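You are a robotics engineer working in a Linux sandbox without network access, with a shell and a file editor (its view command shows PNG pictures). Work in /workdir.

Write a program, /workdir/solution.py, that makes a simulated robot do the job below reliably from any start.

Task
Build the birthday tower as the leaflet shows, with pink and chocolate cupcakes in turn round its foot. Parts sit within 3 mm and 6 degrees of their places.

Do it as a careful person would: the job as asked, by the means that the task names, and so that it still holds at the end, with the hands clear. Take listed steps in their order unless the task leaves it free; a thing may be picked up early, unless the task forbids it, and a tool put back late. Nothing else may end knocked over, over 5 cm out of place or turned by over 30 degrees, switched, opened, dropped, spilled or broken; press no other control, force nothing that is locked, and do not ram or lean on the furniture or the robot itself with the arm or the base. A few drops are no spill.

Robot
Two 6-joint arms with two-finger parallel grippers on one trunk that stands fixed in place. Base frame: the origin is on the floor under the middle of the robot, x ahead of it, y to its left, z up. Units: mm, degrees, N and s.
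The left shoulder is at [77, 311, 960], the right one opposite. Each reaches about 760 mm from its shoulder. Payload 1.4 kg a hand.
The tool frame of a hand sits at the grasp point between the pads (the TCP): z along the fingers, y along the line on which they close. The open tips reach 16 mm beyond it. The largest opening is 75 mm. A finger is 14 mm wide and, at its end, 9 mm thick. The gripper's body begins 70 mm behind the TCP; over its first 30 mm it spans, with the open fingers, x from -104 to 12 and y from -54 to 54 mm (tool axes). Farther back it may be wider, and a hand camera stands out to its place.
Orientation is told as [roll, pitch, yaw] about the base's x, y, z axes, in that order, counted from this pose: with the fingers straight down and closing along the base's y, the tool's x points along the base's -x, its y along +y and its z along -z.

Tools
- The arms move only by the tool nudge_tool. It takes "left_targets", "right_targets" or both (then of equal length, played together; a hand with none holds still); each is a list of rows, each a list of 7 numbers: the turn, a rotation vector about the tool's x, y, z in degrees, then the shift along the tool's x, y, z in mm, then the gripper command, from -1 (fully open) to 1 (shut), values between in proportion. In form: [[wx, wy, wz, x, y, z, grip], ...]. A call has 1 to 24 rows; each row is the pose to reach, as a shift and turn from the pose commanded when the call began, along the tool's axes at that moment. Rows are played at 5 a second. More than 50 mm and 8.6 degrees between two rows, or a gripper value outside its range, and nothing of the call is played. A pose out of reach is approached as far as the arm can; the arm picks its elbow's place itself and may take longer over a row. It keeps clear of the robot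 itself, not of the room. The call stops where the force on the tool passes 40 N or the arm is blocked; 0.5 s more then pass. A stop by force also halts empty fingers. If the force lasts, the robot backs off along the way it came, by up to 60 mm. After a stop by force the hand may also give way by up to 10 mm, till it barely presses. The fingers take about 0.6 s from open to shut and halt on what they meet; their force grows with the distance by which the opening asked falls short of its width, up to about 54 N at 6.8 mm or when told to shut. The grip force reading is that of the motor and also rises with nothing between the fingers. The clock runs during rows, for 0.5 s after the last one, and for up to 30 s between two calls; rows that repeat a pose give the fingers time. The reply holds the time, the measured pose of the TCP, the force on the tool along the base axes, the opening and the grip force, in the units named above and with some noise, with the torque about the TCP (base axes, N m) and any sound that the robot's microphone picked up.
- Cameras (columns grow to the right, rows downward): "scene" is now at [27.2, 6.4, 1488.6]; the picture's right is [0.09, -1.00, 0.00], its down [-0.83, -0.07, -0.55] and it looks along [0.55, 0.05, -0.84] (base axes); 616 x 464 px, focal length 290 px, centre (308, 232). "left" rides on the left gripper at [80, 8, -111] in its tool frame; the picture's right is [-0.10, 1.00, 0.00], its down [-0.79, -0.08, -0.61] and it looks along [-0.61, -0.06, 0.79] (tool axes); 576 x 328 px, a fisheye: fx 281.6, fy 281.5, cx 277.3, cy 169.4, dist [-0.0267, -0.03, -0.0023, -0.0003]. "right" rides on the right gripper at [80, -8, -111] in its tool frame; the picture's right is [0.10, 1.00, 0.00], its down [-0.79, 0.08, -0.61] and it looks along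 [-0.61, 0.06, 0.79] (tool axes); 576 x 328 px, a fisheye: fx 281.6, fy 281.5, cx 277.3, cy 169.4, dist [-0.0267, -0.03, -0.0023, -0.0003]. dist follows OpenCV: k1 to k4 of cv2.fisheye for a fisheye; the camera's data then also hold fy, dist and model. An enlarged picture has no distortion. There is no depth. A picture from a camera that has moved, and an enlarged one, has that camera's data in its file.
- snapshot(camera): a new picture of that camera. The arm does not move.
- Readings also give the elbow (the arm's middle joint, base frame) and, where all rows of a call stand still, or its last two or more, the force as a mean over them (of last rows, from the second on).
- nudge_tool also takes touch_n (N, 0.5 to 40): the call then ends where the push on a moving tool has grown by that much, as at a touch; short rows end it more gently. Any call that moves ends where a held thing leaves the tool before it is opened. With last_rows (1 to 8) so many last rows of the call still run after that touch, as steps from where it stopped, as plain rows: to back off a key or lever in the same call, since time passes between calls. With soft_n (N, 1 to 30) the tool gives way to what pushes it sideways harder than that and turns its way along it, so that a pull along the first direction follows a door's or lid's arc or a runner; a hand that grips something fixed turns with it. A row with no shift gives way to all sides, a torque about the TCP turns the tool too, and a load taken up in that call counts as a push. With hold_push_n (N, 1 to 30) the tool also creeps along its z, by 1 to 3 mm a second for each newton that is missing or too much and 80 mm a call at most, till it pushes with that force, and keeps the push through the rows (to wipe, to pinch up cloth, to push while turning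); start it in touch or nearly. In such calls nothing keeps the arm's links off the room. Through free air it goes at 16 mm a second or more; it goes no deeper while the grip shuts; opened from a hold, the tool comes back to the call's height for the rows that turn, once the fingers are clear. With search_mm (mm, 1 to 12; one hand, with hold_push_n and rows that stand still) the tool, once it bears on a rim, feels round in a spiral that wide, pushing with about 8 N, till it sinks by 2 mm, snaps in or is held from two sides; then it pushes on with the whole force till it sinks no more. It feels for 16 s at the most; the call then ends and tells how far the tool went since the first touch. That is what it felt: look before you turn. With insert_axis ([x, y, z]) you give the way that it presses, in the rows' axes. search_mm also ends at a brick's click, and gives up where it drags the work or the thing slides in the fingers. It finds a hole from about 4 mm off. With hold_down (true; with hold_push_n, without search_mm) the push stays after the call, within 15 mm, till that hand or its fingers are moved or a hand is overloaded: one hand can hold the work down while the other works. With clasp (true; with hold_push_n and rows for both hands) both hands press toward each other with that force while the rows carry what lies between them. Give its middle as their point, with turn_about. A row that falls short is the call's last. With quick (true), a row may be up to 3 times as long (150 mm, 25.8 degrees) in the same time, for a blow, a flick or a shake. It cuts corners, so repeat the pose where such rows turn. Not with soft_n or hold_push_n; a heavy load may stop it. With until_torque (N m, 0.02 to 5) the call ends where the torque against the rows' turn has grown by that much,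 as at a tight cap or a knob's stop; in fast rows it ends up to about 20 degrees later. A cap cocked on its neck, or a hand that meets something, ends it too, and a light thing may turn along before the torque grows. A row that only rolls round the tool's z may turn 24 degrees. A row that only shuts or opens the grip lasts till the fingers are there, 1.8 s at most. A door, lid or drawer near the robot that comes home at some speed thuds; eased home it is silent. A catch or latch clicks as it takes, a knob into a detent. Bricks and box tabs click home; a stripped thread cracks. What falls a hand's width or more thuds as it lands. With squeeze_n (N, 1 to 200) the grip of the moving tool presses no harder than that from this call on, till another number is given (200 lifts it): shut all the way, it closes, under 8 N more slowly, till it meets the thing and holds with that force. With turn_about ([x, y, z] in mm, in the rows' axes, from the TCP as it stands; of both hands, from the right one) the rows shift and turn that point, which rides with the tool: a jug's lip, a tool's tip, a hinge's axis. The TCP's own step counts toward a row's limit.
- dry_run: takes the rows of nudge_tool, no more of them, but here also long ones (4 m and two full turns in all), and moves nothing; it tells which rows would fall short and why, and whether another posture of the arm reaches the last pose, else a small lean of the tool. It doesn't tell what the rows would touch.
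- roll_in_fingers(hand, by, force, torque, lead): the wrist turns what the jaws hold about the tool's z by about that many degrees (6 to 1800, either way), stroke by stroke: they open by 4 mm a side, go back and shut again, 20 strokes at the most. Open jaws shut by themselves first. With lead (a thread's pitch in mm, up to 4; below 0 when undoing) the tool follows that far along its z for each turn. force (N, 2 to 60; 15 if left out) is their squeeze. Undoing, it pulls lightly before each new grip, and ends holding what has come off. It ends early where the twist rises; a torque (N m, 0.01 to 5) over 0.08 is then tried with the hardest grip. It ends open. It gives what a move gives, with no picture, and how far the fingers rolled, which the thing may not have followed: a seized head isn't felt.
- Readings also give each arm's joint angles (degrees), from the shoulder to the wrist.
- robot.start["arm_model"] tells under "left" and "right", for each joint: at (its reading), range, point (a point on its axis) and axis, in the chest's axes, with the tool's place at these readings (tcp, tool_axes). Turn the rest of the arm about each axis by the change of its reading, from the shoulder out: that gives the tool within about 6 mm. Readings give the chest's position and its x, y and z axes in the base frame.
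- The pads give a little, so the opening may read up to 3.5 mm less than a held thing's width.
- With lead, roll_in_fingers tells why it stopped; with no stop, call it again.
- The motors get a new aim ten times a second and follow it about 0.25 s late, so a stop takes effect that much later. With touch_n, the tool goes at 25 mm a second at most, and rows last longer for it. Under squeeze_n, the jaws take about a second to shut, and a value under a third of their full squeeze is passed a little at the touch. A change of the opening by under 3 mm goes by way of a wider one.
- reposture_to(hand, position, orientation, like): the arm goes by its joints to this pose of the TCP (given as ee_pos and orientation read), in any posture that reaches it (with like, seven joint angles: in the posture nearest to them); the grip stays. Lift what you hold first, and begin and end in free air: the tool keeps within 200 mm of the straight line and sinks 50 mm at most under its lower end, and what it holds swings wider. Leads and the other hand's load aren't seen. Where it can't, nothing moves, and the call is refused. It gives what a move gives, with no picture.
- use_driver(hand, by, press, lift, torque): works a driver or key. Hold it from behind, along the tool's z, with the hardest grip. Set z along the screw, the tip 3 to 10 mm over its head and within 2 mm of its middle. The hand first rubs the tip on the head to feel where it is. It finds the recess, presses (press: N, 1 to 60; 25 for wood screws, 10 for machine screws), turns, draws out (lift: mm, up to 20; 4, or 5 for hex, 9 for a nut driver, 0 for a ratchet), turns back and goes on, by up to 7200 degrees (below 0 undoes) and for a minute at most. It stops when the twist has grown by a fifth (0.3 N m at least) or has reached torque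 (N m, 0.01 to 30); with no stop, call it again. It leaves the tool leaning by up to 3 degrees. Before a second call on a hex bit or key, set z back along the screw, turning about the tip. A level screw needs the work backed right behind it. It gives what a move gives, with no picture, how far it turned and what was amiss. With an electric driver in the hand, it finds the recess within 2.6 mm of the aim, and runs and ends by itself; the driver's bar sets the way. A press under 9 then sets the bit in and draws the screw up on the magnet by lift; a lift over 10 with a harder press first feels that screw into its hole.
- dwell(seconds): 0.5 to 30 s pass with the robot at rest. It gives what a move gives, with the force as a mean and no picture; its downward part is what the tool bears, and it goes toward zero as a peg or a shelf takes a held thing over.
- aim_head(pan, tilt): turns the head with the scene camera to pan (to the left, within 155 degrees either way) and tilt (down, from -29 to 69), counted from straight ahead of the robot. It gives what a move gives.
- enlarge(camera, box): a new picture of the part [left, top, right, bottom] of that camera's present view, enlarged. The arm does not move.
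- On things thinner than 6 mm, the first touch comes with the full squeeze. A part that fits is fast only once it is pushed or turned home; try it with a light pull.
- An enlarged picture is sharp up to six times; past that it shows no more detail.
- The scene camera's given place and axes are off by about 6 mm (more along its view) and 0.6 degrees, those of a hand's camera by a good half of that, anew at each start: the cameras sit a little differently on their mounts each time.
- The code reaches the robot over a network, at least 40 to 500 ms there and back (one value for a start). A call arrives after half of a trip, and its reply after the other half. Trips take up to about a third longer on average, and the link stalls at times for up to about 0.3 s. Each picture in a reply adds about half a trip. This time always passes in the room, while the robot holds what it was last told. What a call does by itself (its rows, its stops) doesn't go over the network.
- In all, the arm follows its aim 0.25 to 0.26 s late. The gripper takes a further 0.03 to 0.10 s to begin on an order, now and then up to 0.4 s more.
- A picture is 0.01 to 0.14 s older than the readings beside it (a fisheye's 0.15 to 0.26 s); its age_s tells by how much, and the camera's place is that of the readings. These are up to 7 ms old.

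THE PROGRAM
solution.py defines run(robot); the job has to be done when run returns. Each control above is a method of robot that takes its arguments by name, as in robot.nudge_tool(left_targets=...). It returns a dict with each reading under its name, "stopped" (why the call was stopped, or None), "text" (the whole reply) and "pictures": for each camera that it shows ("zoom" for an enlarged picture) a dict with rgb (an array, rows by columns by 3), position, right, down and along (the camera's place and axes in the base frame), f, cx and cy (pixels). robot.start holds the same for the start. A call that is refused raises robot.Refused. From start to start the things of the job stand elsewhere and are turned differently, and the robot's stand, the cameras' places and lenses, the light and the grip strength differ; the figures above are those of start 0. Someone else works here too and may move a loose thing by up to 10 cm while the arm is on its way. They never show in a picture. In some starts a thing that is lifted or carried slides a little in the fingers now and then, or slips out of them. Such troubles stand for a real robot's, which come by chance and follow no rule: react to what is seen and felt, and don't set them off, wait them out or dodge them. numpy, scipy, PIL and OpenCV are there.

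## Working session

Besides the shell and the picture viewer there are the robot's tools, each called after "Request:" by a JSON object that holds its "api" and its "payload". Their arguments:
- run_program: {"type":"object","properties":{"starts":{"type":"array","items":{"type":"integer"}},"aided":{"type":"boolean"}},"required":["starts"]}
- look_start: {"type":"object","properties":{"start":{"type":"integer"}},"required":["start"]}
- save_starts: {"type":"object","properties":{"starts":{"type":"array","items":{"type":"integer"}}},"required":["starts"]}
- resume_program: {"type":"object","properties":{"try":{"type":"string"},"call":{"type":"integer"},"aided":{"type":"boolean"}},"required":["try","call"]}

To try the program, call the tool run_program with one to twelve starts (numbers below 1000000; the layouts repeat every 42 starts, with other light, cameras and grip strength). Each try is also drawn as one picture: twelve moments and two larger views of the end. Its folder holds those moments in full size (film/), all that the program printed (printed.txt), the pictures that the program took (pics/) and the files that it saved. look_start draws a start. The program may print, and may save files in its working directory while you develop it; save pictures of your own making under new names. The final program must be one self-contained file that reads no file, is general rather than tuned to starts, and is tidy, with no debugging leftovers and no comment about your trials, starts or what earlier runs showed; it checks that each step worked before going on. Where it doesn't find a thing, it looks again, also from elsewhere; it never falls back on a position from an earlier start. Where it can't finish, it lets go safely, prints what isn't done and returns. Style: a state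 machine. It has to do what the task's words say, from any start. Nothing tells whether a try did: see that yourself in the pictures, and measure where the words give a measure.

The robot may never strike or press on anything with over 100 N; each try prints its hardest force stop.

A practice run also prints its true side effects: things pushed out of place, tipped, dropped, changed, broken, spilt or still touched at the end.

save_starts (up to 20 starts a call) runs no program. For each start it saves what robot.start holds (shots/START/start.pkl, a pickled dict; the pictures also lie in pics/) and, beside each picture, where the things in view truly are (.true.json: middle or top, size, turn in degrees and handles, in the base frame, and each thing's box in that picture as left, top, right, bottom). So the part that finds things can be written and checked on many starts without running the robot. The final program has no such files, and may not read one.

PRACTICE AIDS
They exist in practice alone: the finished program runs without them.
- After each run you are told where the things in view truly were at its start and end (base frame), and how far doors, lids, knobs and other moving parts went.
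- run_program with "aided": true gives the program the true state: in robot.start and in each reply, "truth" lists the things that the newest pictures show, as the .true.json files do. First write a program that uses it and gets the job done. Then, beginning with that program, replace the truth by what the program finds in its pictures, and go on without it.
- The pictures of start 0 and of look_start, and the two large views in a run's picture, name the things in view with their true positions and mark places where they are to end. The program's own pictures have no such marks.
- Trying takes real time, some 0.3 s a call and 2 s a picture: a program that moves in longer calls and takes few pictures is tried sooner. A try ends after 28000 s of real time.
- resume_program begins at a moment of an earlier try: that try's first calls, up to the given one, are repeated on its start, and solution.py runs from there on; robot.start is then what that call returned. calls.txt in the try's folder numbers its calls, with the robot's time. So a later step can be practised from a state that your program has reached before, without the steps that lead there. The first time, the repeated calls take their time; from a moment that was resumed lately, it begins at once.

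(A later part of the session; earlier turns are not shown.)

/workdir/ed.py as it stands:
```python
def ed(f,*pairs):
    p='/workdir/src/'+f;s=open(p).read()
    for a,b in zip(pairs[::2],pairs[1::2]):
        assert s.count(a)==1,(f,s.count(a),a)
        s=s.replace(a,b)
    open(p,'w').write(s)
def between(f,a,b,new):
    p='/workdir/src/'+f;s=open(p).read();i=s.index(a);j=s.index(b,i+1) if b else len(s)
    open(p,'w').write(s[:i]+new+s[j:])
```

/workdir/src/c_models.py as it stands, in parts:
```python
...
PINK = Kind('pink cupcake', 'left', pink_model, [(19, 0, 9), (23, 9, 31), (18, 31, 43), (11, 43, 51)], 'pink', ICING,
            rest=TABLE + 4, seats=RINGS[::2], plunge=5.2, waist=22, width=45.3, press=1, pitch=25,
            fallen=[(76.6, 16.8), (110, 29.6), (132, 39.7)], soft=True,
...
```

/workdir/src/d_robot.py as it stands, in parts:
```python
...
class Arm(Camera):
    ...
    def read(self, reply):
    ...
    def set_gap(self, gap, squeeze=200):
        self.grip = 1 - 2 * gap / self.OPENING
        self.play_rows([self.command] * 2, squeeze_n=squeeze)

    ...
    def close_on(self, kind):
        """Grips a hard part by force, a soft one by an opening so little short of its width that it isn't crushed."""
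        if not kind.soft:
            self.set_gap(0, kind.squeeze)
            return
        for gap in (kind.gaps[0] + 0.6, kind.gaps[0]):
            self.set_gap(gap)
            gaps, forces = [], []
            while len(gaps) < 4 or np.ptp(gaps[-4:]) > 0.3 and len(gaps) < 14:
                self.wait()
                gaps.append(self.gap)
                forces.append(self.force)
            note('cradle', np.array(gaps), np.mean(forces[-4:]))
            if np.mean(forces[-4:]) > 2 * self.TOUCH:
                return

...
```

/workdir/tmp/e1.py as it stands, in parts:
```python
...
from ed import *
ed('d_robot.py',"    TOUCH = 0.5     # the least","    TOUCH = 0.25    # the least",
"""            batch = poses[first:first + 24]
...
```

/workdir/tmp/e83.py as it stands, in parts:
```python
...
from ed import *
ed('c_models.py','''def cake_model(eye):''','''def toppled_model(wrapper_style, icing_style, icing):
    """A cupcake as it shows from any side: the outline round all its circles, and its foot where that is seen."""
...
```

```bash
cd /workdir; sed -n 1,400p src/g_job.py
```

```text
# ---------------------------------------------------------------- the job

STANDOFF = 50.0         # an empty hand pauses this far back along its fingers
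CAKE_STANDOFF = 72.0
CAKE_DROP = 2.0         # the cake's weight bends the arm by about this much, unseen by its motors
PLATE_GIVE = 1.5        # and the cake's plate sinks by this much more between the pads
SQUEEZE = -3.0          # the least merit that a grip may have when no better one is left
PERCHED = 5.0           # a cupcake that leans by more than this rides on the rim of its ring
SECTOR = 62.0           # rings this far round from the arm's side of the stand are in easy reach


def backed(pose, distance=STANDOFF):
    return pose + -distance * pose.R[:, 2]


def withdrawn(tool, kind):
    """Where the open hand is clear of the part that it has set down."""
    return tool @ Pose([-25, 0, 0]) if kind is CAKE else backed(tool)


def levelled(tool):
    """The same tool pose with one finger straight over the other."""
    return Pose(tool.p, swing(tool.R[:, 1] * np.sign(tool.R[2, 1])) @ tool.R)


def squared(seat, pose):
    """The seat turned by as many right angles as bring it nearest to this pose."""
    return seat @ upright(0, 0, 0, 90 * round(wrap(pose.yaw - seat.yaw) / 90))


def pitch_on(held):
    """How far the fingers lean forward when the part that they hold like this is upright."""
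    return np.degrees(np.arctan2(-held.R[0, 2], -held.R[2, 2]))


def holds(kind, fallen=False):
    """The ways to grip a part, as lists of tool poses in its frame that differ only in heading."""
    if kind is CAKE:
        return [[Pose(UP * kind.waist, lean(heading, pitch, roll)) @ Pose([-66.5, 0, 0])
                 for heading in range(0, 360, 5)] for roll in (90, -90) for pitch in range(60, 86, 5)]
    depth = max(5 if kind.soft else 2, fallen * (17 - 0.9 * (kind.lying[0] @ (UP * kind.waist))[2]))
    styles = [(pitch, 0) for pitch in ([*range(50, 76, 5), *range(-55, -29, 5)] if fallen else range(20, 51, 5))]
    if kind.soft and not fallen:
        styles += [(53, 1.5), (56, 3)]      # a flat hand reaches farther, but must grip higher to stay off the table
    return [[Pose(UP * (kind.waist + rise), lean(heading, pitch)) @ Pose(-(depth + rise) * UP)
             for heading in range(0, 360, 9)] for pitch, rise in styles]


def awkwardness(arm, tools):
    """Small costs for a hand twisted out of the arm's plane, a straight elbow, and a pose that has failed."""
    p, R = np.array([tool.p for tool in tools]), np.array([tool.R for tool in tools])
    headings = bearing(np.where(abs(R[:, 2:, 1]) > 0.7, R[..., 2], np.cross(R[..., 1], UP)))
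    cost = 0.02 * abs(wrap(headings - bearing(p - arm.base))) + 0.1 * np.clip(65 - arm.solve(p, R)[0][:, 2], 0, 40)
    for failed in arm.shunned:
        cost += 2 * (norm(p - failed.p, axis=1) < 90) * (norm(rotvec(R @ failed.R.T), axis=1) < 12)
    return cost


class Job:
    """The state machine: each state is a method that returns the next one."""

    PATIENCE = 70       # states that may pass without another part being seated

    def __init__(self, robot):
        self.robot, self.gauge, self.pans = robot, Gauge(), cycle((0, 10, -10))
        self.arms = {name: Arm(robot, self.gauge, name) for name in ('left', 'right')}
        self.layout, self.scene, self.berth, self.parked = Layout(self.gauge), None, None, set()
        self.step, self.arm, self.turning = STEPS[0], None, None
        self.part = self.seat = self.hold = self.held = None
        self.aligned = 0    # how often the stand was turned to suit the cake
        self.strikes = 0    # setbacks with the part that is in the hand

    def run(self, state=None):
        state, most, idle = state or self.survey, 0, 0
        while state and idle < self.PATIENCE:
            try:
                mark(self, state)
                state = state()
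            except (Setback, self.robot.Refused, ValueError) as setback:
                print(f'Setback: {setback}.')
                note('SETBACK', setback)
                state = self.survey if state == self.recover else self.recover
            seated = len(self.layout.seated(*STEPS))
            most, idle = max(most, seated), 0 if seated > most else idle + 1
        self.finish()

    # ---- moves

    def travel(self, arm, goal):
        balls = hand_balls(arm.gap)
        if self.held and arm is self.arm:
            balls = np.r_[balls, self.part.balls(self.held)]
        way, margin = route(arm, goal, balls, self.layout.airspace())
        self.parked.discard(arm)
        arm.move(*way, speed=70 if margin < 10 else 130 if self.held else 200)

    def park(self, *arms):
        for arm in arms:
            side = np.sign(arm.base[1])
            pose, laden = Pose([240, 540 * side, 1020], lean(45 * side, 15)), self.held and arm is self.arm
            if arm not in self.parked and not arm.load:
                if self.layout.fixtures:
                    self.travel(arm, pose)
                if not laden:
                    arm.rehome(pose)
                self.parked.add(arm)

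    def use(self, name):
        self.park(*(arm for arm in self.arms.values() if arm.name != name))
        self.arm = self.arms[name]
        return self.arm

    def face(self, arm, centre, heading, pitch, height, distance):
        """Takes the hand to a clear pose like this one before a point; False if there is none."""
        side = np.sign(arm.base[1])
        poses = [Pose(centre * [1, 1, 0] + UP * (height + rise) - (distance + back) * radial(heading + twist),
                      lean(heading + twist, pitch))
                 for twist in (0, 15 * side, 30 * side) for back in range(0, 180, 20) for rise in (0, 30, 60)]
        clear, room = assess(arm, np.array([pose.p for pose in poses]), np.array([pose.R for pose in poses]),
                             hand_balls(arm.gap), self.layout.blocks())
        fit = np.flatnonzero((clear > 40) & (room > 8))
        if len(fit):
            self.travel(arm, poses[fit[0]])
        return len(fit) > 0

    # ---- looks

    def missing(self, kind):
        """How many parts of a kind are neither seated, nor seen, nor in the hand."""
        return len(self.layout.vacant(kind)) - len(self.layout.loose(kind)) - bool(self.held and self.part.kind is kind)

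    def find_loose(self, view, kind, upset):
        """Adds the missing parts that a view shows as they were laid out or, if need be, anywhere and anyhow."""
        layout, missing, fallen = self.layout, self.missing(kind), []
        places = WORKSPACE[norm((WORKSPACE - self.gauge.stand().p)[:, :2], axis=1) > STAND_RADIUS + 10]
        found = spot(view, kind, places + UP * kind.rest) if missing else []
        if missing and layout.fixtures and (upset or len(found) < missing):
            if kind is CAKE:
                on_pillars = layout.seat(kind, 0).p + grid(20, 4)
                fallen = spot(view, kind, np.r_[layout.floor() + UP * kind.plunge, on_pillars])
            else:
                fallen = spot(view, kind, layout.floor()) + spot(view, kind, layout.floor(), fallen=True)
            note('fallen', *[(round(s.share, 2), round(s.met.mean(), 2), s.pose.p.round().tolist(), round(s.pose.tilt)) for s in fallen])
            for sighting in fallen:
                sighting.share = min(sighting.share - 0.1, sighting.met.mean() + 0.1)
        note('survey', kind.name, missing, *[(round(s.share, 2), s.pose.p.round().tolist()) for s in found])
        new = [sighting for sighting in found + fallen if layout.is_new(sighting.pose @ kind.middle)]
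        for sighting in distinct(view, kind, new)[:missing]:
            pose = sighting.pose if sighting in fallen else upright(*sighting.pose.p[:2], kind.rest, sighting.pose.yaw)
            layout.parts.append(Part(kind, pose, upset=sighting in fallen))

    def sight_stand(self, camera, view, reach=0, turns=(0,), least=0.45):
        """Fits the stand near where it is believed to be, and learns from the fit."""
        guess, slack, model = self.gauge.stand(), [30, 30, 30, 6, 6, 10], self.layout.among_seated(stand_model)
        self.layout.hide(view, self.layout.loose(*STEPS))
        guesses = sweep(view, model, guess, reach, 4, turns, 4) if reach else [guess]
        sighting = best_sighting(view, model, guesses, slack, (20, 14, 10, 8, 6, 4, 3) if reach else (10, 7, 5))
        sighting = Sighting(view, model, sighting.pose, slack)
        note('stand', camera.name, sighting.share, guess.step_to(sighting.pose))
        if sighting.share < least:
            raise Setback('the stand is not where it was')
        camera.learn_stand(sighting)
        return sighting.pose

    def find_stand(self, view):
        """Finds the stand in the head's view, wherever it has got to."""
        known, doubt = self.gauge.stand(), 21 if self.layout.seated(*STEPS) else 45
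        stand = spot_stand(view, self.layout.among_seated(stand_model), known.yaw, doubt)
        if not stand:
            raise Setback('the stand is not to be seen')
        note('survey stand', stand.share, known.step_to(stand.pose))
        if norm((stand.pose.p - known.p)[:2]) > 6 or abs(wrap(stand.pose.yaw - known.yaw)) > 2:
            self.gauge.shift_stand(stand.pose, 50)
        self.scene.learn_stand(stand)
        view.pose = self.scene.eye()

    # ---- states

    def survey(self):
        """Finds the stand and the loose parts with the head's camera, and checks the seated ones."""
        layout = self.layout
        self.park(*self.arms.values())
        if not layout.fixtures:
            self.robot.aim_head(pan=next(self.pans), tilt=55)
            picture = self.robot.snapshot(camera='scene')['pictures']['scene']
            self.scene = Camera(self.robot, self.gauge, 'scene', picture)
        view = self.scene.panorama()
        self.find_stand(view)
        if self.held:
            hide_arm(view, self.arm)
            view.cover(self.part.kind.hull(self.arm.pose @ self.held))
        layout.parts = [part for part in layout.parts if part.seat is None or not layout.is_gone(view, part)]
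        upset = [kind for kind in STEPS if self.missing(kind) or any(part.upset for part in layout.loose(kind))]
        layout.parts = layout.seated(*STEPS)
        for kinds in ((PILLAR, CAKE, CANDLE), (PINK, CHOCOLATE)):
            layout.hide(view, layout.parts)
            for kind in kinds:
                self.find_loose(view, kind, kind in upset)
                if not layout.fixtures and self.missing(kind) and (self.strikes < 3 or not layout.loose(kind)):
                    raise Setback(f'a {kind.name} is not to be seen')
        if not self.part and all(map(layout.loose, STEPS)):
            layout.note_fixtures(view, View(self.scene.lens, view.pose, self.scene.cast))
            note('counter', layout.fixtures['counter'])
            self.berth = layout.berth()
        if self.held:
            return self.carry
        if not self.arms['right'].calibrated:
            return self.calibrate
        return self.search if self.step and self.missing(self.step) else self.choose

    def calibrate(self):
        """Shows the stand to a hand's camera from several sides, and from over the hand's parts."""
        arm = self.use(next(name for name, arm in self.arms.items() if not arm.calibrated))
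        centre, side = self.gauge.stand().p, np.sign(arm.base[1])
        parts = np.mean([part.pose.p for part in self.layout.parts if part.kind.hand == arm.name], 0)
        ahead, across = bearing(centre - arm.base), bearing(centre - parts)
        views = [(ahead, 20, 910, 60), (ahead - 45 * side, 35, 880, 60), (ahead + 40 * side, 30, 890, 60),
                 (ahead, 20, 860, 190), (across, 20, 910, 230)]
        for index, view in enumerate(views):
            if self.face(arm, centre, *view):
                self.sight_stand(arm, arm.look(centre, 125), 24 if index else 48, (0,) if index else range(-6, 7, 3))
            if not index and not arm.learn_fingers():
                raise Setback(f'the {arm.name} fingertips do not stand out')
        arm.calibrated = True
        note(self.gauge.state)
        return self.survey if self.arms['right'].calibrated else self.calibrate

    def search(self):
        """Looks with the hands' cameras where the head cannot see; ends the job if no part is left to go on with."""
        kind, stand = self.step, self.gauge.stand().p
        for name in sorted(self.arms, key=lambda name: name != kind.hand):
            side = np.sign(self.arms[name].base[1])
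            for centre in stand + [[110, 50 * side, 0], [200, 280 * side, 0], [0, 280 * side, 0]]:
                heading = bearing(centre - self.arms[name].base)
                if self.missing(kind) and self.face(self.use(name), centre, heading, 5, 960, 170):
                    view = self.arm.look(centre, 260)
                    self.layout.hide(view, self.layout.parts)
                    self.find_loose(view, kind, True)
        return self.choose if self.layout.loose(kind) else None

    def choose(self):
        """Decides on the next move of the leaflet's steps; after each step all is looked over."""
        layout = self.layout
        kind = next((kind for kind in STEPS if layout.vacant(kind)), None)
        if kind is not self.step or kind and not layout.loose(kind):
            self.step = kind
            return self.survey
        if kind is None:
            return None
        self.turning = None if layout.strays(*STEPS) else self.plan_turn(kind)
        self.use('left' if self.turning else kind.hand)
        if self.turning:
            return self.turn
        for part in layout.loose(kind):
            if kind.soft and part.fallen and not part.looks:
                self.part = part
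                return self.study
        self.plan_transfer(kind)
        return self.fetch_cake if kind is CAKE else self.fetch

    def study(self):
        """Looks at a toppled cupcake from its side, the one view that leaves no doubt how it lies."""
        arm, part, kind, places = self.arm, self.part, self.part.kind, self.layout.floor()
        middle, part.looks = part.pose @ kind.middle, 1
        ahead, places = bearing(middle - arm.base), places[norm((places - middle)[:, :2], axis=1) < 40]
        heading = ahead + np.clip(wrap(bearing(part.pose.R[:, 2]) + 90 - ahead, 180), -55, 55)
        if self.face(arm, middle, heading, 35, middle[2] + 50, 40):
            view = arm.look(middle, 80)
            sightings = spot(view, kind, places) + spot(view, kind, places, fallen=True)
            note('study', *[(round(s.share, 2), (s.pose @ kind.middle).round().tolist(), round(s.pose.tilt), round(bearing(s.pose.R[:, 2]))) for s in sightings])
            if not sightings:
                self.give_up(f'the {kind.name} is not where it was')
            part.pose = max(sightings, key=lambda sighting: sighting.share + 0.1 * (sighting.pose.tilt < 45)).pose
        return self.choose

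    def ring_angles(self, rings):
        """How far round these rings lie from the side of the stand that faces the left arm."""
        stand = self.gauge.stand()
        return wrap(stand.yaw + bearing(rings) - bearing(self.arms['left'].base - stand.p))

    def plan_turn(self, kind):
        """The empty ring by which to move the stand and the angle to turn it by, if that is called for."""
        layout = self.layout
        rings = np.concatenate([flavour.seats[layout.vacant(flavour)] for flavour in (PINK, CHOCOLATE)])
        angles = self.ring_angles(rings)
        handles = np.flatnonzero(abs(angles) <= SECTOR + 8)
        if not len(handles):
            return None
        if kind is PILLAR:
            if layout.seated(PILLAR) or norm(self.berth - self.gauge.stand().p) < 35:
                return None
            return rings[abs(angles).argmin()], 0.0
        wanted = self.ring_angles(kind.seats[layout.vacant(kind)])
        if len(rings) == 1 and layout.loose(CAKE):
            turns = [goal - angles[0] for goal in range(-45, 46, 5)]
            *worth, now = (plan[0] for plan in self.plan_cake(*turns, 0))
            eased = np.convolve(np.pad(worth, 2, 'wrap'), np.ones(5) / 5, 'valid') - 0.003 * np.abs(turns)
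            self.aligned += 1
            if now < eased.max() - 0.7 * self.aligned or abs(angles[0]) > SECTOR:
                return rings[0], turns[eased.argmax()]
            return None
        if (abs(wanted) <= SECTOR).any() and len(handles) > 1:
            return None

        def worth(option):
            beyond = np.sort(np.maximum(abs(wrap(wanted + option[1])) - 47, 0))[:2]
            return -beyond.sum() - 0.5 * beyond[0] - 0.05 * abs(option[1])

        options = [(rings[handle], goal - angles[handle]) for handle in handles for goal in range(-60, 61, 5)]
        return max(options, key=worth)

    def turn(self):
        """Grips an empty ring and slides or turns the stand by it."""
        arm, (ring, angle), stand = self.arm, self.turning, self.gauge.stand()
        goal = upright(*self.berth, stand.yaw + angle)
        stages = [Pose(*stage) for stage in zip(*between(stand, goal, np.linspace(0, 1, int(abs(angle) / 12) + 2)))]
        options = [(twist, pitch) for twist in range(-40, 41, 10) for pitch in range(10, 41, 10)]
        grips = [Pose(ring + UP * 1.5, lean(bearing(-ring) + twist, pitch)) @ Pose([-3, 0, -16])
                 for twist, pitch in options]
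        fixed = self.layout.surroundings()[1:]
        worth = np.minimum(
            merit(arm, [[stand @ grip + UP * 8, backed(stand @ grip)] for grip in grips], 62, self.layout.blocks()),
            merit(arm, [[stage @ grip for stage in stages] + [backed(goal @ grip)] for grip in grips], 62, fixed))
        cost = np.abs(options) @ [0.02, 0.03] + awkwardness(arm, [stand @ grip for grip in grips]) / 2
        best = (worth - cost).argmax()
        note('turn', ring, angle, goal.p, options[best], worth[best])
        if worth[best] < SQUEEZE:
            raise Setback('the stand cannot be turned from here')
        grip = grips[best]
        arm.set_gap(62)
        self.travel(arm, backed(stand @ grip))
        stand = self.sight_stand(arm, arm.look(stand.p, 125), 8)
        arm.move(stand @ grip + UP * 7, speed=70)
        arm.settle(stand @ grip, tolerance=1.5)
        arm.set_gap(0)
        note('ring gap', arm.gap)
        if abs(arm.gap - 48) > 4:
            raise Setback('the fingers missed the ring')
        grip = stand.inv() @ arm.pose
        try:
            ticks = np.linspace(0, 1, int(max(abs(angle) / 4, norm(goal.p - stand.p) / 8)) + 4)[1:]
            path = [Pose(*stage) @ grip for stage in zip(*between(stand, goal, ticks ** 2 * (3 - 2 * ticks)))]
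            arm.follow([arm.solve(pose.p, pose.R)[0] for pose in path], free=False)
            arm.relax()
        finally:
            arm.set_gap(62)
            self.gauge.shift_stand(arm.pose @ grip.inv(), 10)
        note('lag', goal.step_to(self.gauge.stand()))
        arm.move(backed(arm.pose + UP * 10), speed=70)
        self.sight_stand(arm, arm.look(self.gauge.stand().p, 125), 40, range(-24, 25, 4))
        return self.choose

    def rate_places(self, kind, tools, blocks):
        """The merit and the cost of setting down a part with each of these tool poses."""
        arm = self.arms[kind.hand]
        stations = [[tool, withdrawn(tool, kind), tool + kind.overhead] for tool in tools]
        worth, cost = merit(arm, stations, kind.gaps, blocks), awkwardness(arm, tools)
        if kind is CAKE:
            eye, stand = self.scene.eye().p, self.gauge.stand().p
            for point, weight in ((stand + CAKE.seats[0] + CAKE.middle, 0.1), (stand, 0.03)):
                cost += [weight * max(95 - forearm_gap(arm, tool, eye, point), 0) if fit > -10 else 0
                         for tool, fit in zip(tools, worth)]
        return worth, cost

    def plan_cake(self, *turns):
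        """For each of these turns of the stand, the best grip on the cake: its worth, merit and pose."""
        arm, layout, stand = self.arms['right'], self.layout, self.gauge.stand()
        part, seat = layout.loose(CAKE)[0], Pose(stand.p + CAKE.seats[0])
        blocks, best, rated = layout.blocks(part), [(-np.inf,)] * len(turns), {}
        for family in holds(CAKE):
            picks, side = [part.pose @ hold for hold in family], np.sign(family[0].R[2, 1])
            dip = np.degrees(np.arcsin(-family[0].R[2, 2]))
            pick = merit(arm, [[tool, backed(tool, CAKE_STANDOFF), tool + UP * 60] for tool in picks], 15 + dip, blocks)
            if side not in rated:
                rated[side] = np.array(self.rate_places(CAKE, [seat @ levelled(hold) for hold in family], blocks))
            cost = 0.15 * dip + awkwardness(arm, picks) / 2
            for index, quarter in product(range(len(turns)), range(4)):
                shift = round((stand.yaw + turns[index]) / 5) + 18 * quarter
                place, extra = np.roll(rated[side], -shift, 1)
                both = np.minimum(pick, place + 2)
                worth = np.minimum(both, 7) - cost - extra / 2
                if worth.max() > best[index][0]:
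                    best[index] = worth.max(), both[worth.argmax()], family[worth.argmax()]
        return best

    def choose_seat(self, kind):
        """Pillars and candles go in from the far side; cupcakes leave empty rings to turn the stand by."""
        layout, seats = self.layout, self.layout.vacant(kind)
        for stray in layout.strays(kind):
            return min(seats, key=lambda seat: norm(layout.seat(kind, seat).p - stray.pose.p))
        if not kind.soft:
            return max(seats, key=lambda seat: norm(layout.seat(kind, seat).p - self.arm.base))
        angles = dict(zip(seats, abs(self.ring_angles(kind.seats[seats]))))
        near = [seat for seat in seats if angles[seat] <= SECTOR] or seats
        return min(near, key=lambda seat: (((seat + 1) % 4 in seats) + ((seat - 1) % 4 in seats), angles[seat]))

    def plan_transfer(self, kind):
        """Chooses a part, a seat and a grip that suits both."""
        arm, layout, self.seat = self.arm, self.layout, self.choose_seat(kind)
        fallen = [part for part in layout.loose(kind) if part.fallen]
```

```bash
cd /workdir; sed -n 400,777p src/g_job.py
```

```text
        fallen = [part for part in layout.loose(kind) if part.fallen]
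        parts, seat = (layout.strays(kind) or fallen)[:1] or layout.loose(kind), layout.seat(kind, self.seat)
        if kind is PILLAR and parts[0].fallen and parts[0].pose.R[:, 2] @ (parts[0].pose.p - arm.base) < 0:
            parts[0].pose = parts[0].pose @ Pose(UP * kind.height, rot([180, 0, 0]))

        def blindness(tools, pose, blocks):
            eyes = np.array([backed(tool) @ arm.mount.p for tool in tools])
            return 6 * hiddenness(eyes, pose @ np.outer([0.3, 1, 1.7], kind.middle), blocks)

        def rate_seating(family):
            if kind.soft and parts[0].fallen:
                return 8, 0.05 * abs(pitch_on(family[0].inv()))
            tools, blocks = [seat @ hold for hold in family], layout.blocks(*layout.strays(kind)[:1])
            room, cost = self.rate_places(kind, tools, blocks)
            cost += blindness(tools, seat, blocks) + 0.2 * abs(pitch_on(family[0].inv()) - kind.pitch)
            return room[(room - cost).argmax()], cost[(room - cost).argmax()]

        def options():
            for family in holds(kind, parts[0].fallen):
                place, extra = rate_seating(family)
                for part in parts:
                    tools, blocks = [part.pose @ hold for hold in family], layout.blocks(part)
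                    stations = [[tool, backed(tool), tool + UP * kind.lift] for tool in tools]
                    pick = merit(arm, stations, kind.gaps, blocks)
                    cost = awkwardness(arm, tools) + blindness(tools, part.pose, blocks) + 0.01 * part.pose.p[0]
                    best = (pick - cost).argmax()
                    both = min(pick[best], place)
                    yield both - cost[best] - extra + 3 * min(both, 0), both, family[best], part

        choices = [(*self.plan_cake(0)[0], parts[0])] if kind is CAKE else options()
        _, room, self.hold, self.part = max(choices, key=lambda choice: choice[0])
        note('plan', kind.name, self.part.pose.p, self.seat, room, pitch_on(self.hold.inv()))
        if room < (0 if self.part.fallen and not kind.soft else SQUEEZE):
            self.give_up(f'no grip on a {kind.name} has room')

    def give_up(self, reason):
        """Leaves the chosen part for now; a place that disappoints again and again is not tried any more."""
        self.layout.misses.append(self.part.pose @ self.part.kind.middle)
        raise Setback(reason)

    def take(self, held):
        """Notes that the part is in the hand now, at this pose."""
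        self.layout.parts.remove(self.part)
        self.held, self.strikes = held, 0

    def fetch(self):
        """Looks at the part from close by, grips it and lifts it out."""
        arm, part, kind = self.arm, self.part, self.part.kind
        arm.set_gap(kind.gaps[1])
        self.travel(arm, backed(part.pose @ self.hold))
        view = arm.look(part.pose @ kind.middle, 70)
        guesses = sweep(view, part.model, part.pose, 22, 2, range(-15, 16, 5) if part.fallen else (0,))
        sighting = best_sighting(view, part.model, guesses, LEANING if part.upset else [8, 8, 3, 0.3, 0.3, 10])
        note('part', sighting.share, part.pose.step_to(sighting.pose))
        if sighting.share < 0.45:
            self.give_up(f'the {kind.name} is not where it was')
        seen = Pose(sighting.pose.p, part.pose.R @ swing(sighting.pose.R[:, 2] @ part.pose.R).T)
        expected, part.pose, part.looks = part.pose, seen, part.looks + 1
        if norm(expected.step_to(seen)) > 9 * max(1, part.looks - 2):
            return self.choose
        if part.fallen:
            self.layout.misses.append(part.pose @ kind.middle)
        if kind.soft and not part.upset:
            part.pose = ranged(view, seen + kind.middle, expected @ kind.middle, [0.9, 0.9, 4]) + -kind.middle
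            self.layout.hide(view, self.layout.parts)
            nearby = part.pose.p + grid(80, 4)
            if any(other.share > 0.6 for flavour in (PINK, CHOCOLATE) for other in spot(view, flavour, nearby)):
                raise Setback('another cupcake has been put beside it')
        tool = part.pose @ self.hold
        arm.move(backed(tool, 12), tool, speed=70)
        arm.settle(tool, tolerance=1.0)
        arm.close_on(kind)
        note('gap', arm.gap, arm.pose.step_to(tool))
        if not arm.grips(kind):
            raise Setback(f'the fingers missed the {kind.name}')
        held = arm.pose.inv() @ part.pose
        self.take(held + [0, -(held @ (UP * kind.waist))[1], 0])
        arm.move(arm.pose + UP * kind.lift, speed=50)
        return self.put_back if kind.soft and part.fallen else self.carry

    def fetch_cake(self):
        """Slips the fingers along the rim of the cake's plate, pinches it and lifts the cake."""
        arm, part, dip = self.arm, self.part, -self.hold.R[2, 2]
        gap = 14 + 60 * dip
        arm.set_gap(gap)
        self.travel(arm, backed(part.pose @ self.hold, CAKE_STANDOFF))
        view = arm.look(arm.pose @ [35, 0, 55], 80)
        guesses = sweep(view, cake_model, part.pose, 12, 2)
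        sighting = best_sighting(view, cake_model, guesses, [4, 4, 3, 0.3, 0.3, 0.5], (12, 8, 5, 3))
        note('part', sighting.share, part.pose.step_to(sighting.pose))
        if sighting.share < 0.45:
            raise Setback('the cake is not where it was')
        part.pose = Pose(sighting.pose.p, part.pose.R)
        tool = part.pose @ self.hold + UP * -14 * dip
        arm.move(backed(tool, CAKE_STANDOFF - 3), tool, speed=60)
        arm.settle(tool, tolerance=1.2)
        arm.close_on(CAKE)
        note('closing', arm.gap, tool.step_to(arm.pose))
        if not arm.grips(CAKE):
            raise Setback('the fingers missed the plate')
        self.take(levelled(self.hold).inv())
        self.hold, arm.load = part.pose.inv() @ arm.pose, (CAKE_WEIGHT, self.held @ CAKE.middle)
        arm.move(tool + UP * 60, speed=30)
        note('lifted', arm.gap, tool.step_to(arm.pose), arm.sag)
        return self.carry

    def sight_held(self, view):
        """Finds how the part sits in the fingers now, for it may have slid or swung; tells how well it shows."""
        arm, kind, tool = self.arm, self.part.kind, self.arm.pose
        if not arm.grips(kind):
            raise Setback(f'the {kind.name} slipped out')
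        model = gripped(kind.model, self.held, arm.gap / kind.width if kind.soft else 1)
        axes, ray = np.kron(np.eye(2), tool.R), (tool.p - view.pose.p) / norm(tool.p - view.pose.p)

        def fit(guesses, slide, turn):
            slack = axes @ np.diag(np.square([slide, 0.6, slide, 0.8, turn, 0.8])) @ axes.T
            return best_sighting(view, model, guesses, slack, CLOSE_FIT)

        def placed(pose):
            """Where the part is most likely to be, since slides go downward."""
            return ranged(view, pose, tool.p, 0.28 * (1 + UP * norm(np.cross(pose.p - tool.p, ray))))

        sighting = fit([tool], 1, 1.5)
        note('held', sighting.share, tool.step_to(sighting.pose) @ axes, arm.gap, arm.force)
        if sighting.share < 0.75 or norm(sighting.pose.p - tool.p) > 2:
            guesses = sweep(view, model, tool, 16, 2, range(-42, 43, 3), 5, tool.R[:, [2, 0, 1]])
            slid = fit(guesses + [sighting.pose], 3, 4)
            note('slid', slid.share, tool.step_to(slid.pose) @ axes)
            if slid.share > sighting.share + 0.06:
                sighting = fit([placed(slid.pose), Pose(placed(slid.pose).p, tool.R)], 0.6, 6)
        if sighting.share < 0.4:
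            raise Setback(f'the {kind.name} is not to be seen in the fingers')
        note('in hand', tool.step_to(placed(sighting.pose)))
        self.held = tool.inv() @ placed(sighting.pose) @ self.held
        return sighting.share

    def is_askew(self):
        """Whether a cupcake is held so that the hand would have no room, or its camera no view of the ring."""
        return self.part.kind.soft and not 0 < pitch_on(self.held) < 58

    def carry(self):
        """Brings the part over its seat, or over another if that has no room, with the hand on the best side."""
        kind, layout = self.part.kind, self.layout
        if self.is_askew():
            return self.put_back
        seats = sorted(layout.vacant(kind), key=lambda seat: seat != self.seat)
        for least, index in product((SQUEEZE, 2 * SQUEEZE), seats):
            seat = layout.seat(kind, index)
            tools = [seat @ upright(0, 0, 0, yaw) @ self.held.inv() for yaw in range(0, 360, 90 if kind is CAKE else 2)]
            worth, cost = self.rate_places(kind, tools, layout.blocks())
            best = (worth - cost + 3 * np.minimum(worth, 0)).argmax()
            note('carry', worth[best], cost[best])
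            if worth[best] > least:
                self.seat = index
                self.travel(self.arm, tools[best] + kind.overhead)
                return self.insert
        raise Setback(f'held like this, the {kind.name} has no room at its seat')

    def sight_seat(self, view):
        """Where the seat is, as a view of the hand's camera shows it."""
        arm, kind, layout = self.arm, self.part.kind, self.layout
        view.cover(kind.hull(arm.pose @ self.held))
        if kind is CANDLE:
            cake = layout.seated(CAKE)[0]
            model = layout.among_seated(cake_model, cake.pose, *layout.seated(PILLAR, PINK, CHOCOLATE, CAKE))
            sighting = Sighting(view, model, layout.pose(cake), [3, 3, 2, 0.4, 0.4, 3], CLOSE_FIT)
            note('cake', sighting.share, layout.pose(cake).step_to(sighting.pose))
            if sighting.share < 0.35:
                raise Setback('the cake is not where it was')
            support = sighting.pose
        else:
            support = self.sight_stand(arm, view)
        return arm.eye() @ view.pose.inv() @ support @ Pose(kind.seats[self.seat])

    def sight_cake(self):
        """Finds the carried cake and the stand under it with the head's camera; returns the seat."""
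        arm = self.arm
        if not arm.grips(CAKE):
            raise Setback('the cake slipped out')
        drops = self.sight_pillars()
        drop = np.mean(drops or CAKE_DROP)
        tool = arm.pose + -UP * drop
        view, model = self.scene.look(self.gauge.stand().p + UP * 60, 150), gripped(cake_model, self.held)
        hide_arm(view, arm)
        guesses = sweep(view, model, tool, 16, 2, range(-21, 22, 3))
        sighting = best_sighting(view, model, guesses, [9, 9, 0.05, 2, 2, 9])
        note('above', sighting.share, tool.step_to(sighting.pose))
        if sighting.share < 0.45:
            raise Setback('the cake is not to be seen in the fingers')
        self.held = tool.inv() @ sighting.pose @ self.held
        view.cover(CAKE.hull(tool @ self.held))
        try:
            self.sight_stand(self.scene, view, least=0.7)
        except Setback:
            if not drops:
                raise
        return view.pose @ self.scene.eye().inv() @ self.layout.seat(CAKE, 0) + UP * (drop + PLATE_GIVE)

    def sight_pillars(self):
        """Looks under the carried cake at the two nearest pillars; tells by each how far the hand has dropped."""
        view = self.arm.look(self.gauge.stand().p + UP * 60, 110)
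        poses = sorted(map(self.layout.pose, self.layout.seated(PILLAR)), key=lambda pose: norm(pose.p - view.pose.p))
        drops = []
        for pose in poses[:2]:
            sighting = Sighting(view, pillar_model, pose + UP * CAKE_DROP, [3, 3, 3, 0.5, 0.5, 3], CLOSE_FIT)
            shift = sighting.pose.p - pose.p
            note('pillar', sighting.share, shift)
            if sighting.share > 0.6 and norm(shift[:2]) < 6:
                drops.append(shift[2])
        return drops

    def insert(self):
        """Lines the part up with its seat as a camera shows both, and sets it down."""
        arm, kind, bias, shaky = self.arm, self.part.kind, ORIGIN, False
        for attempt, detour in enumerate((None, None, 180, 0, 90)):
            if kind is CAKE:
                seat = self.sight_cake()
            else:
                view = arm.look(arm.pose @ self.held.p, 70)
                shaky = self.sight_held(view) < 0.6 and kind.soft
                if shaky:
                    # A cupcake that has slid to the fingertips is set down as it hangs, and not lifted again.
                    self.held = arm.pose.inv() @ Pose(arm.pose @ self.held @ (UP * kind.waist) - UP * kind.waist)
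                if self.is_askew():
                    return self.put_back
                before, seat = self.sight_grip(view), self.sight_seat(view)
            pose = arm.pose @ self.held
            note('seat', pose.p - seat.p, pose.tilt)
            turn = squared(seat, pose).R if kind is CAKE else swing(pose.R[:, 2]) @ pose.R
            target = Pose(seat.p, turn) @ self.held.inv()
            if attempt and kind.soft and pose.tilt > 4:
                # A cupcake that the rim of its ring has tipped leans toward the ring's middle.
                bias = bias + 3 * radial(bearing(pose.R[:, 2]))
            elif detour is not None:
                bias = (4 if kind.soft else 2) * radial(bearing(target.R[:, 2]) + detour)
            aim, tip = target + bias, self.held @ (UP * kind.bodies[0][1])
            arm.move(*(aim + UP * (kind.plunge + height) for height in ((14, 3) if kind is CAKE else (3,))), speed=50)
            arm.settle(aim + UP * (kind.plunge + 2.2), tip, 0.7)
            arm.move(aim + -UP * kind.press, speed=22, free=False)
            miss = arm.pose @ tip - target @ tip
            note('insert', miss, arm.pose.step_to(target)[3:])
            home = miss[2] < 0.45 * kind.plunge and norm(miss[:2]) < 4.5
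            if shaky or home and kind is CAKE:
                return self.release
            if home:
                after = self.sight_grip(arm.look(arm.pose @ self.held.p, 70))
                note('grip', before, after)
                if after[0] > before[0] - 0.2 and after[1] - before[1] < 0.35 * kind.plunge:
                    return self.release
            arm.move(arm.pose + (kind.overhead - UP * miss[2]), speed=40, free=False)
        raise Setback(f'the {kind.name} does not go into its seat')

    def sight_grip(self, view):
        """How well the held part shows where it should, and how far it has ridden up in the fingers."""
        kind, tool = self.part.kind, self.arm.pose
        model = gripped(sunk(kind.model), self.held, self.arm.gap / kind.width if kind.soft else 1)
        sighting = Sighting(view, model, tool, [0.7, 0.7, 4, 2, 2, 0.5], CLOSE_FIT)
        return sighting.share, (sighting.pose.p - tool.p)[2]

    def let_go(self):
        """Opens the fingers and draws them back; returns where the part was left."""
        arm, kind = self.arm, self.part.kind
        if arm.load:
            arm.load, arm.sag = None, np.zeros(6)
        arm.relax()
        arm.set_gap(kind.gaps[1])
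        pose, self.held = arm.pose @ self.held, None
        return pose

    def release(self):
        """Lets go of the part in its seat and draws back."""
        part, kind, layout = self.part, self.part.kind, self.layout
        pose = squared(layout.seat(kind, self.seat), self.let_go())
        part.seat, part.pose = self.seat, self.gauge.stand().inv() @ pose
        layout.parts.append(part)
        self.arm.move(withdrawn(self.arm.pose, kind), speed=50)
        return self.inspect

    def inspect(self):
        """Checks how the part that was just set down stands; one that is off its seat counts as loose again."""
        part, kind, pose = self.part, self.part.kind, self.layout.pose(self.part)
        view = (self.scene if kind is CAKE else self.arm).look(pose @ kind.middle, max(70, 1.5 * kind.radius))
        if kind is CAKE:
            hide_arm(view, self.arm)
        share = Sighting(view, kind.seated_model, pose, [3, 3, 1.5, 2, 2, 5], CLOSE_FIT).share
        note('placed', share)
        astray = spot_astray(view, kind, pose, share)
        if kind.soft:
            both, seen = self.sight_in_ring(view)
            note('ring', both, self.layout.pose(part).step_to(seen), seen.tilt)
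            if both > 0.6:
                share, astray = both, seen if seen.tilt > PERCHED else None
        if astray:
            print(f'The {kind.name} does not sit in its place and is gripped again.')
            part.seat, part.pose, part.upset = None, astray, True
        elif share < 0.35:
            raise Setback(f'the {kind.name} is not to be seen in its place')
        return self.choose

    def sight_in_ring(self, first):
        """Adds a view from the side to this one of a cupcake just set down; returns its share and pose in both."""
        arm, part, seat = self.arm, self.part, self.layout.pose(self.part)
        heading = bearing(arm.pose.R[:, 2])
        heading -= np.copysign(55, wrap(heading - bearing(seat.p - arm.base)))
        views, stands = [first], [self.sight_stand(arm, first)]
        if self.face(arm, seat.p, heading, 35, 830, 60):
            views.append(arm.look(seat @ part.kind.middle, 70))
            stands.append(self.sight_stand(arm, views[-1]))
        for view, stand in zip(views, stands):
            view.pose = self.gauge.stand() @ stand.inv() @ view.pose
        return spot_in_ring(views, part.kind, self.layout.pose(part))

    def resting_places(self):
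        """Tool poses that set the held part down where it came from or, a cupcake, on a free spot of the tray."""
        part, held = self.part, self.held
        if part.kind is CAKE:
            return [part.pose @ self.hold]
        if not part.kind.soft:
            return [part.pose @ upright(0, 0, 0, yaw) @ held.inv() for yaw in range(0, 360, 10)]
        # Set down with a lean, a cupcake rights itself.
        pitch, blocks = np.clip(pitch_on(held), -30, 48), self.layout.blocks()
        rise = 17 * abs(np.sin(np.radians(pitch_on(held) - pitch)))
        places = sorted(self.layout.spots, key=lambda place: -clearance(np.r_[place + UP * 50, 20][None], blocks))
        free = places[:len(places) - len(self.layout.loose(PINK, CHOCOLATE))]
        return [Pose(place + UP * rise, lean(bearing(place - self.arm.base) + twist, pitch)) @ Pose(-held.p)
                for place in free for twist in range(-60, 61, 10)]

    def put_back(self):
        """Sets the part in the hand down, to be gripped anew."""
        arm, part, kind, tools = self.arm, self.part, self.part.kind, self.resting_places()
        stations = [[tool, withdrawn(tool, kind), tool + UP * kind.lift] for tool in tools]
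        worth = merit(arm, stations, kind.gaps, self.layout.blocks())
        tool = tools[(worth - awkwardness(arm, tools) - [0.01 * norm(tool.p - arm.base) for tool in tools]).argmax()]
        note('put back', tool.p, worth.max())
        self.travel(arm, tool + UP * max(kind.lift, 30))
        arm.move(tool + UP * (kind.plunge + 3), speed=50)
        with suppress(Setback):
            arm.settle(tool + UP * (kind.plunge + 2))
            arm.move(tool + -UP, speed=22, free=False)
        part.pose = self.let_go()
        self.layout.parts.append(part)
        arm.move(withdrawn(arm.pose, kind), speed=50)
        return self.survey

    def recover(self):
        """Backs the hand out of the work, with what it still holds, so that all can be looked at anew."""
        arm = self.arm
        if self.held:
            arm.wait()
            if not arm.grips(self.part.kind):
                self.held = arm.load = None
        if arm and arm not in self.parked:
            arm.shunned.append(arm.pose)
            if not self.held:
                arm.set_gap(min(arm.gap + 14, arm.OPENING))
            at_plate = abs(arm.pose.R[2, 1]) > 0.7 and not self.held
            arm.move(withdrawn(arm.pose, CAKE) if at_plate else arm.pose + UP * 25, speed=50)
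        self.strikes += 1
        if self.held and self.strikes % 2 == 0:
            return self.put_back
        return self.carry if self.held and self.part.kind is CAKE else self.survey

    def finish(self):
        """Sets down what is still held, clears the hands and tells what isn't done."""
        for arm in 2 * list(self.arms.values()):
            with suppress(Setback, self.robot.Refused, ValueError):
                if self.held:
                    self.put_back()
                self.park(arm)
        for kind in STEPS:
            if self.layout.vacant(kind):
                print(f'Not done: {len(self.layout.vacant(kind))} of {len(kind.seats)} ({kind.name}) not in place.')
        if not any(map(self.layout.vacant, STEPS)):
            print('The tower is built.')


def run(robot):
    Job(robot).run()
```

```bash
cd /workdir; python3 - <<'E'
from ed import *
ed('d_robot.py', "            self.set_gap(gap)\n            gaps, forces", "            self.set_gap(gap, kind.squeeze)\n            gaps, forces")
ed('c_models.py', "width=45.3, press=1, pitch=25,", "width=45.3, squeeze=3, press=1, pitch=25,")
E
grep -n "squeeze" src/[a-k]_*.py; python3 build.py; python3 -c "
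import ast;ast.parse(open('solution.py').read())
import solution;print('ok')"; grep -n "note(\|mark(\|open(" solution.py; head -40 solution.py; mkdir -p old/073; cp src/*.py old/073/; cp solution.py old/073/solution_tidy.py
```

```text
src/c_models.py:163:    """A part's model in the frame of the tool that holds it, narrowed by the squeeze of the fingers."""
src/c_models.py:221:    squeeze: float = 200.0
src/c_models.py:273:              rest=DECK, seats=PEGS, plunge=PEG_HEIGHT, waist=66, width=18, squeeze=30, pitch=30,
src/c_models.py:276:            rest=TABLE + 4, seats=RINGS[::2], plunge=5.2, waist=22, width=45.3, squeeze=3, press=1, pitch=25,
src/c_models.py:288:              rest=DECK, seats=ROSETTES + UP * ROSETTE_HEIGHT, plunge=17, waist=40, width=8, squeeze=20, pitch=32,
src/d_robot.py:259:    def set_gap(self, gap, squeeze=200):
src/d_robot.py:261:        self.play_rows([self.command] * 2, squeeze_n=squeeze)
src/d_robot.py:270:            self.set_gap(0, kind.squeeze)
src/d_robot.py:273:            self.set_gap(gap, kind.squeeze)
unused []
undefined set()
2096 lines; longest 120 ; over 125: 0
ok
"""Builds the birthday tower: pillars, cupcakes, cake and candles.

Every thing is found by fitting the outline of its model to a picture. The stand doubles as the
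gauge on which each arm learns where its hand truly is. Units are mm, degrees, N and s.
"""
from contextlib import suppress
from dataclasses import dataclass, replace
from functools import cache
from itertools import cycle, product

import cv2
import numpy as np
from scipy.ndimage import median_filter
from scipy.spatial.transform import Rotation


# ---------------------------------------------------------------- geometry

UP = np.array([0.0, 0.0, 1.0])
FINGERS_DOWN = np.diag([-1.0, 1.0, -1.0])
norm = np.linalg.norm


def rot(vector):
    return cv2.Rodrigues(np.radians(np.asarray(vector, float)))[0]


def rotvec(matrix):
    return Rotation.from_matrix(matrix).as_rotvec(degrees=True)


def wrap(angle, period=360.0):
    return (angle + period / 2) % period - period / 2


def radial(angle):
    """Level unit vectors at the given bearings."""
    a = np.radians(np.asarray(angle, float))
    return np.stack([np.cos(a), np.sin(a), 0 * a], -1)
```

```bash
cd /workdir; cat src/x_dev.py | head -100; cat tmp/xp4.py
```

```text
# ---- development hooks
import pickle,time,traceback,io,os
NOTES=open('notes.txt','w');CALLS=[0,0.];T0=time.time();RESUME=None;VERBOSE=None
def note(*a): print(CALLS[0],'%.0f'%CALLS[1],*[np.round(x,2) if isinstance(x,(np.ndarray,float)) else x for x in a],file=NOTES,flush=True)
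np.set_printoptions(precision=2,suppress=True,linewidth=220,legacy='1.25')
VIEWS=[];JOB=[None];STATES={}
def freeze(o,memo):
    if isinstance(o,Kind):return ('kind',o.name)
    if isinstance(o,_Spy):return ('robot',)
    if callable(o) and hasattr(o,'__self__'):return ('state',o.__name__)
    if isinstance(o,dict):return ('dict',[(freeze(k,memo),freeze(v,memo)) for k,v in o.items()]) if 'rgb' not in o else ('lens',{**o,'rgb':o['rgb'].shape})
    if isinstance(o,(list,tuple,set)):return (type(o).__name__,[freeze(v,memo) for v in o])
    if type(o).__name__ in globals() and isinstance(globals()[type(o).__name__],type) and hasattr(o,'__dict__'):
        if id(o) in memo:return ('ref',id(o))
        memo[id(o)]=o;return ('obj',type(o).__name__,id(o),{k:freeze(v,memo) for k,v in o.__dict__.items()})
    if isinstance(o,cycle):return ("raw",None)
    return ('raw',o.copy() if isinstance(o,np.ndarray) else o)
def thaw(t,memo,robot):
    k=t[0]
    if k=='kind':return next(x for x in (PILLAR,PINK,CHOCOLATE,CAKE,CANDLE) if x.name==t[1])
    if k=='robot':return robot
    if k=='state':return getattr(memo['job'],t[1])
    if k=='dict':return {thaw(a,memo,robot):thaw(b,memo,robot) for a,b in t[1]}
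    if k=='lens':return {**t[1],'rgb':np.zeros(t[1]['rgb'],'u1')}
    if k in('list','tuple','set'):return {'list':list,'tuple':tuple,'set':set}[k](thaw(v,memo,robot) for v in t[1])
    if k=='ref':return memo[t[1]]
    if k=='obj':
        o=memo[t[2]]=object.__new__(globals()[t[1]]);memo.setdefault('job',o)
        for a,v in t[3].items():setattr(o,a,thaw(v,memo,robot))
        return o
    return t[1].copy() if isinstance(t[1],np.ndarray) else t[1]
def restore(run,call,robot=None,index=0):
    name,t=pickle.load(open(f'/workdir/runs/{run}/states.pkl','rb'))[call][index];j=thaw(t,{},robot);return j,name
def mark(job,state):
    note('STATE',state.__name__);STATES.setdefault(CALLS[0],[]).append((state.__name__,freeze(job,{})))
def dump():
    pickle.dump(STATES,open('states.pkl','wb'));pickle.dump(VIEWS,open('views.pkl','wb'))
def _keep(self,v,tag):
    j=JOB[0]
    VIEWS.append(dict(cam=self.name,call=CALLS[0],pose=(v.pose.p,v.pose.R),cast=self.cast,tag=tag,lens={**v.lens,'rgb':cv2.imencode('.png' if tag!='pano' else '.jpg',np.clip(v.lens['rgb'],0,255).astype('u1'))[1]},job=freeze(j,{})))
    return v
_look=Camera.look;_pano=Camera.panorama
Camera.look=lambda self,*a,**k:_keep(self,_look(self,*a,**k),'')
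Camera.panorama=lambda self,*a,**k:_keep(self,_pano(self,*a,**k),'pano')
class _Spy:
    def __init__(s,r):s.r=r;s.start=r.start;s.Refused=r.Refused
    def __getattr__(s,n):
        f=getattr(s.r,n)
        def g(**k):
            r=f(**k);CALLS[0]+=1;CALLS[1]=r.get('time',CALLS[1]);s.last=r
            for line in r.get('text','').split('\n'):
                if line and not line.startswith(('time','left_','right_','chest ','head pan','left joints allow','right joints allow','taken')) and 'times; it has' not in line:note('TEXT',line[:300])
            if r.get('stopped'):note('STOPPED',r['stopped'])
            if VERBOSE and n=='nudge_tool':note(' '.join(l for l in r['text'].split('\n') if l.startswith(VERBOSE)))
            return r
        return g
_settle=Arm.settle
def _settle2(self,goal,point=ORIGIN,*a,**k):
    n=CALLS[0];e=goal@point-self.pose@point;_settle(self,goal,point,*a,**k);note('  settle',CALLS[0]-n,e,goal@point-self.pose@point,self.pose.step_to(goal)[3:])
Arm.settle=_settle2
DROPS={};COUNT={};STOP={}
START=int(os.getcwd().split('start')[-1]) if 'start' in os.getcwd() else -1
_send=Arm.send;_carry=Job.carry;_choose=Job.choose;DROP=[None]
def carry(self):
    k=self.part.kind.name.split()[0];COUNT[k]=COUNT.get(k,0)+1;DROP[0]=DROPS.get(START,{}).get((k,COUNT[k]))
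    return _carry(self)
def choose(self):
    if START in STOP and not self.layout.vacant(STEPS[STOP[START]]):return None
    return _choose(self)
Job.carry=carry;Job.choose=choose
def _send2(self,aims):
    if DROP[0] is None:return _send(self,aims)
    f,DROP[0]=DROP[0],None;k=JOB[0].part.kind
    _send(self,aims[:max(1,int(f*len(aims)))]);note('DROP',k.name,self.pose.p)
    self.set_gap(k.width+10);self.robot.dwell(seconds=0.5);self.set_gap(k.gaps[0] if k.soft else 0,k.squeeze)
    raise Setback('emulated slip')
Arm.send=_send2
def run(robot):
    note(os.getcwd(),START)
    spy=_Spy(robot);first=None
    if RESUME:
        JOB[0],name=restore(RESUME[0],RESUME[1],spy,*RESUME[2:]);CALLS[0]=RESUME[1];first=getattr(JOB[0],name)
        if 'patch' in globals():patch(JOB[0])
        for arm in JOB[0].arms.values():
            if arm.name+'_ee_pos' in robot.start:arm.read(robot.start)
    else:JOB[0]=Job(spy)
    try:
        if 'experiment' in globals():experiment(JOB[0])
        else:JOB[0].run(first)
    except Exception:note(traceback.format_exc());raise
    finally:dump()
    note('real',time.time()-T0,'cpu',time.process_time())

WAYS={'A':[(42.9,200)],'B':[(46.6,200),(42.9,200)],'C':[(42.9,3)],'D':[(46.6,200),(42.9,2)]}
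def experiment(j):
    j.arms['right'].calibrated=True
    j.survey();j.calibrate();j.survey()
    arm=j.use('left');L=j.layout;ways=cycle(list(WAYS)[START%4:]+list(WAYS)[:START%4])
    for part in sorted(L.loose(PINK),key=lambda p:p.pose.p[0])+sorted(L.loose(CHOCOLATE),key=lambda p:p.pose.p[0]):
        kind=part.kind;w=next(ways)
        if time.time()-T0>520:break
        try:
            best=(-99,)
            for fam in holds(kind)[1:6:2]:
                tools=[part.pose@h for h in fam]
                pick=merit(arm,[[t,backed(t),t+UP*kind.lift] for t in tools],kind.gaps,L.blocks(part))-awkwardness(arm,tools)
                if pick.max()>best[0]+1:best=pick.max(),fam[pick.argmax()]
            hold=best[1];j.part=part
            arm.set_gap(kind.gaps[1]);j.travel(arm,backed(part.pose@hold))
            view=arm.look(part.pose@kind.middle,70)
            s=best_sighting(view,kind.model,sweep(view,kind.model,part.pose,22,2,(0,)),[8,8,3,0.3,0.3,10])
            note('CUP',w,kind.name,part.pose.p,s.share,part.pose.step_to(s.pose)[:3])
            if s.share<0.45:continue
            part.pose=ranged(view,Pose(s.pose.p,part.pose.R)+kind.middle,part.pose@kind.middle,[0.9,0.9,4])+-kind.middle;tool=part.pose@hold
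            arm.move(backed(tool,12),tool,speed=70);arm.settle(tool,tolerance=1.0)
            for rep in range(3):
                log=[]
                for g,sq in WAYS[w]:
                    arm.set_gap(g,sq);log+=[arm.gap,arm.force]
                R=[]
                for _ in range(4):arm.read(j.robot.dwell(seconds=0.5));R.append((arm.gap,arm.force))
                note('TRY',w,kind.name[:4],rep,np.array(log),np.array(R).T[0],np.array(R).T[1])
                arm.set_gap(kind.gaps[1])
            arm.move(backed(arm.pose),speed=70);arm.look(part.pose@kind.middle,70);note('AFTER',w)
        except Setback as e:
            note('SETBACK',e);arm.set_gap(kind.gaps[1])
            with suppress(Setback):arm.move(arm.pose+UP*30)
```

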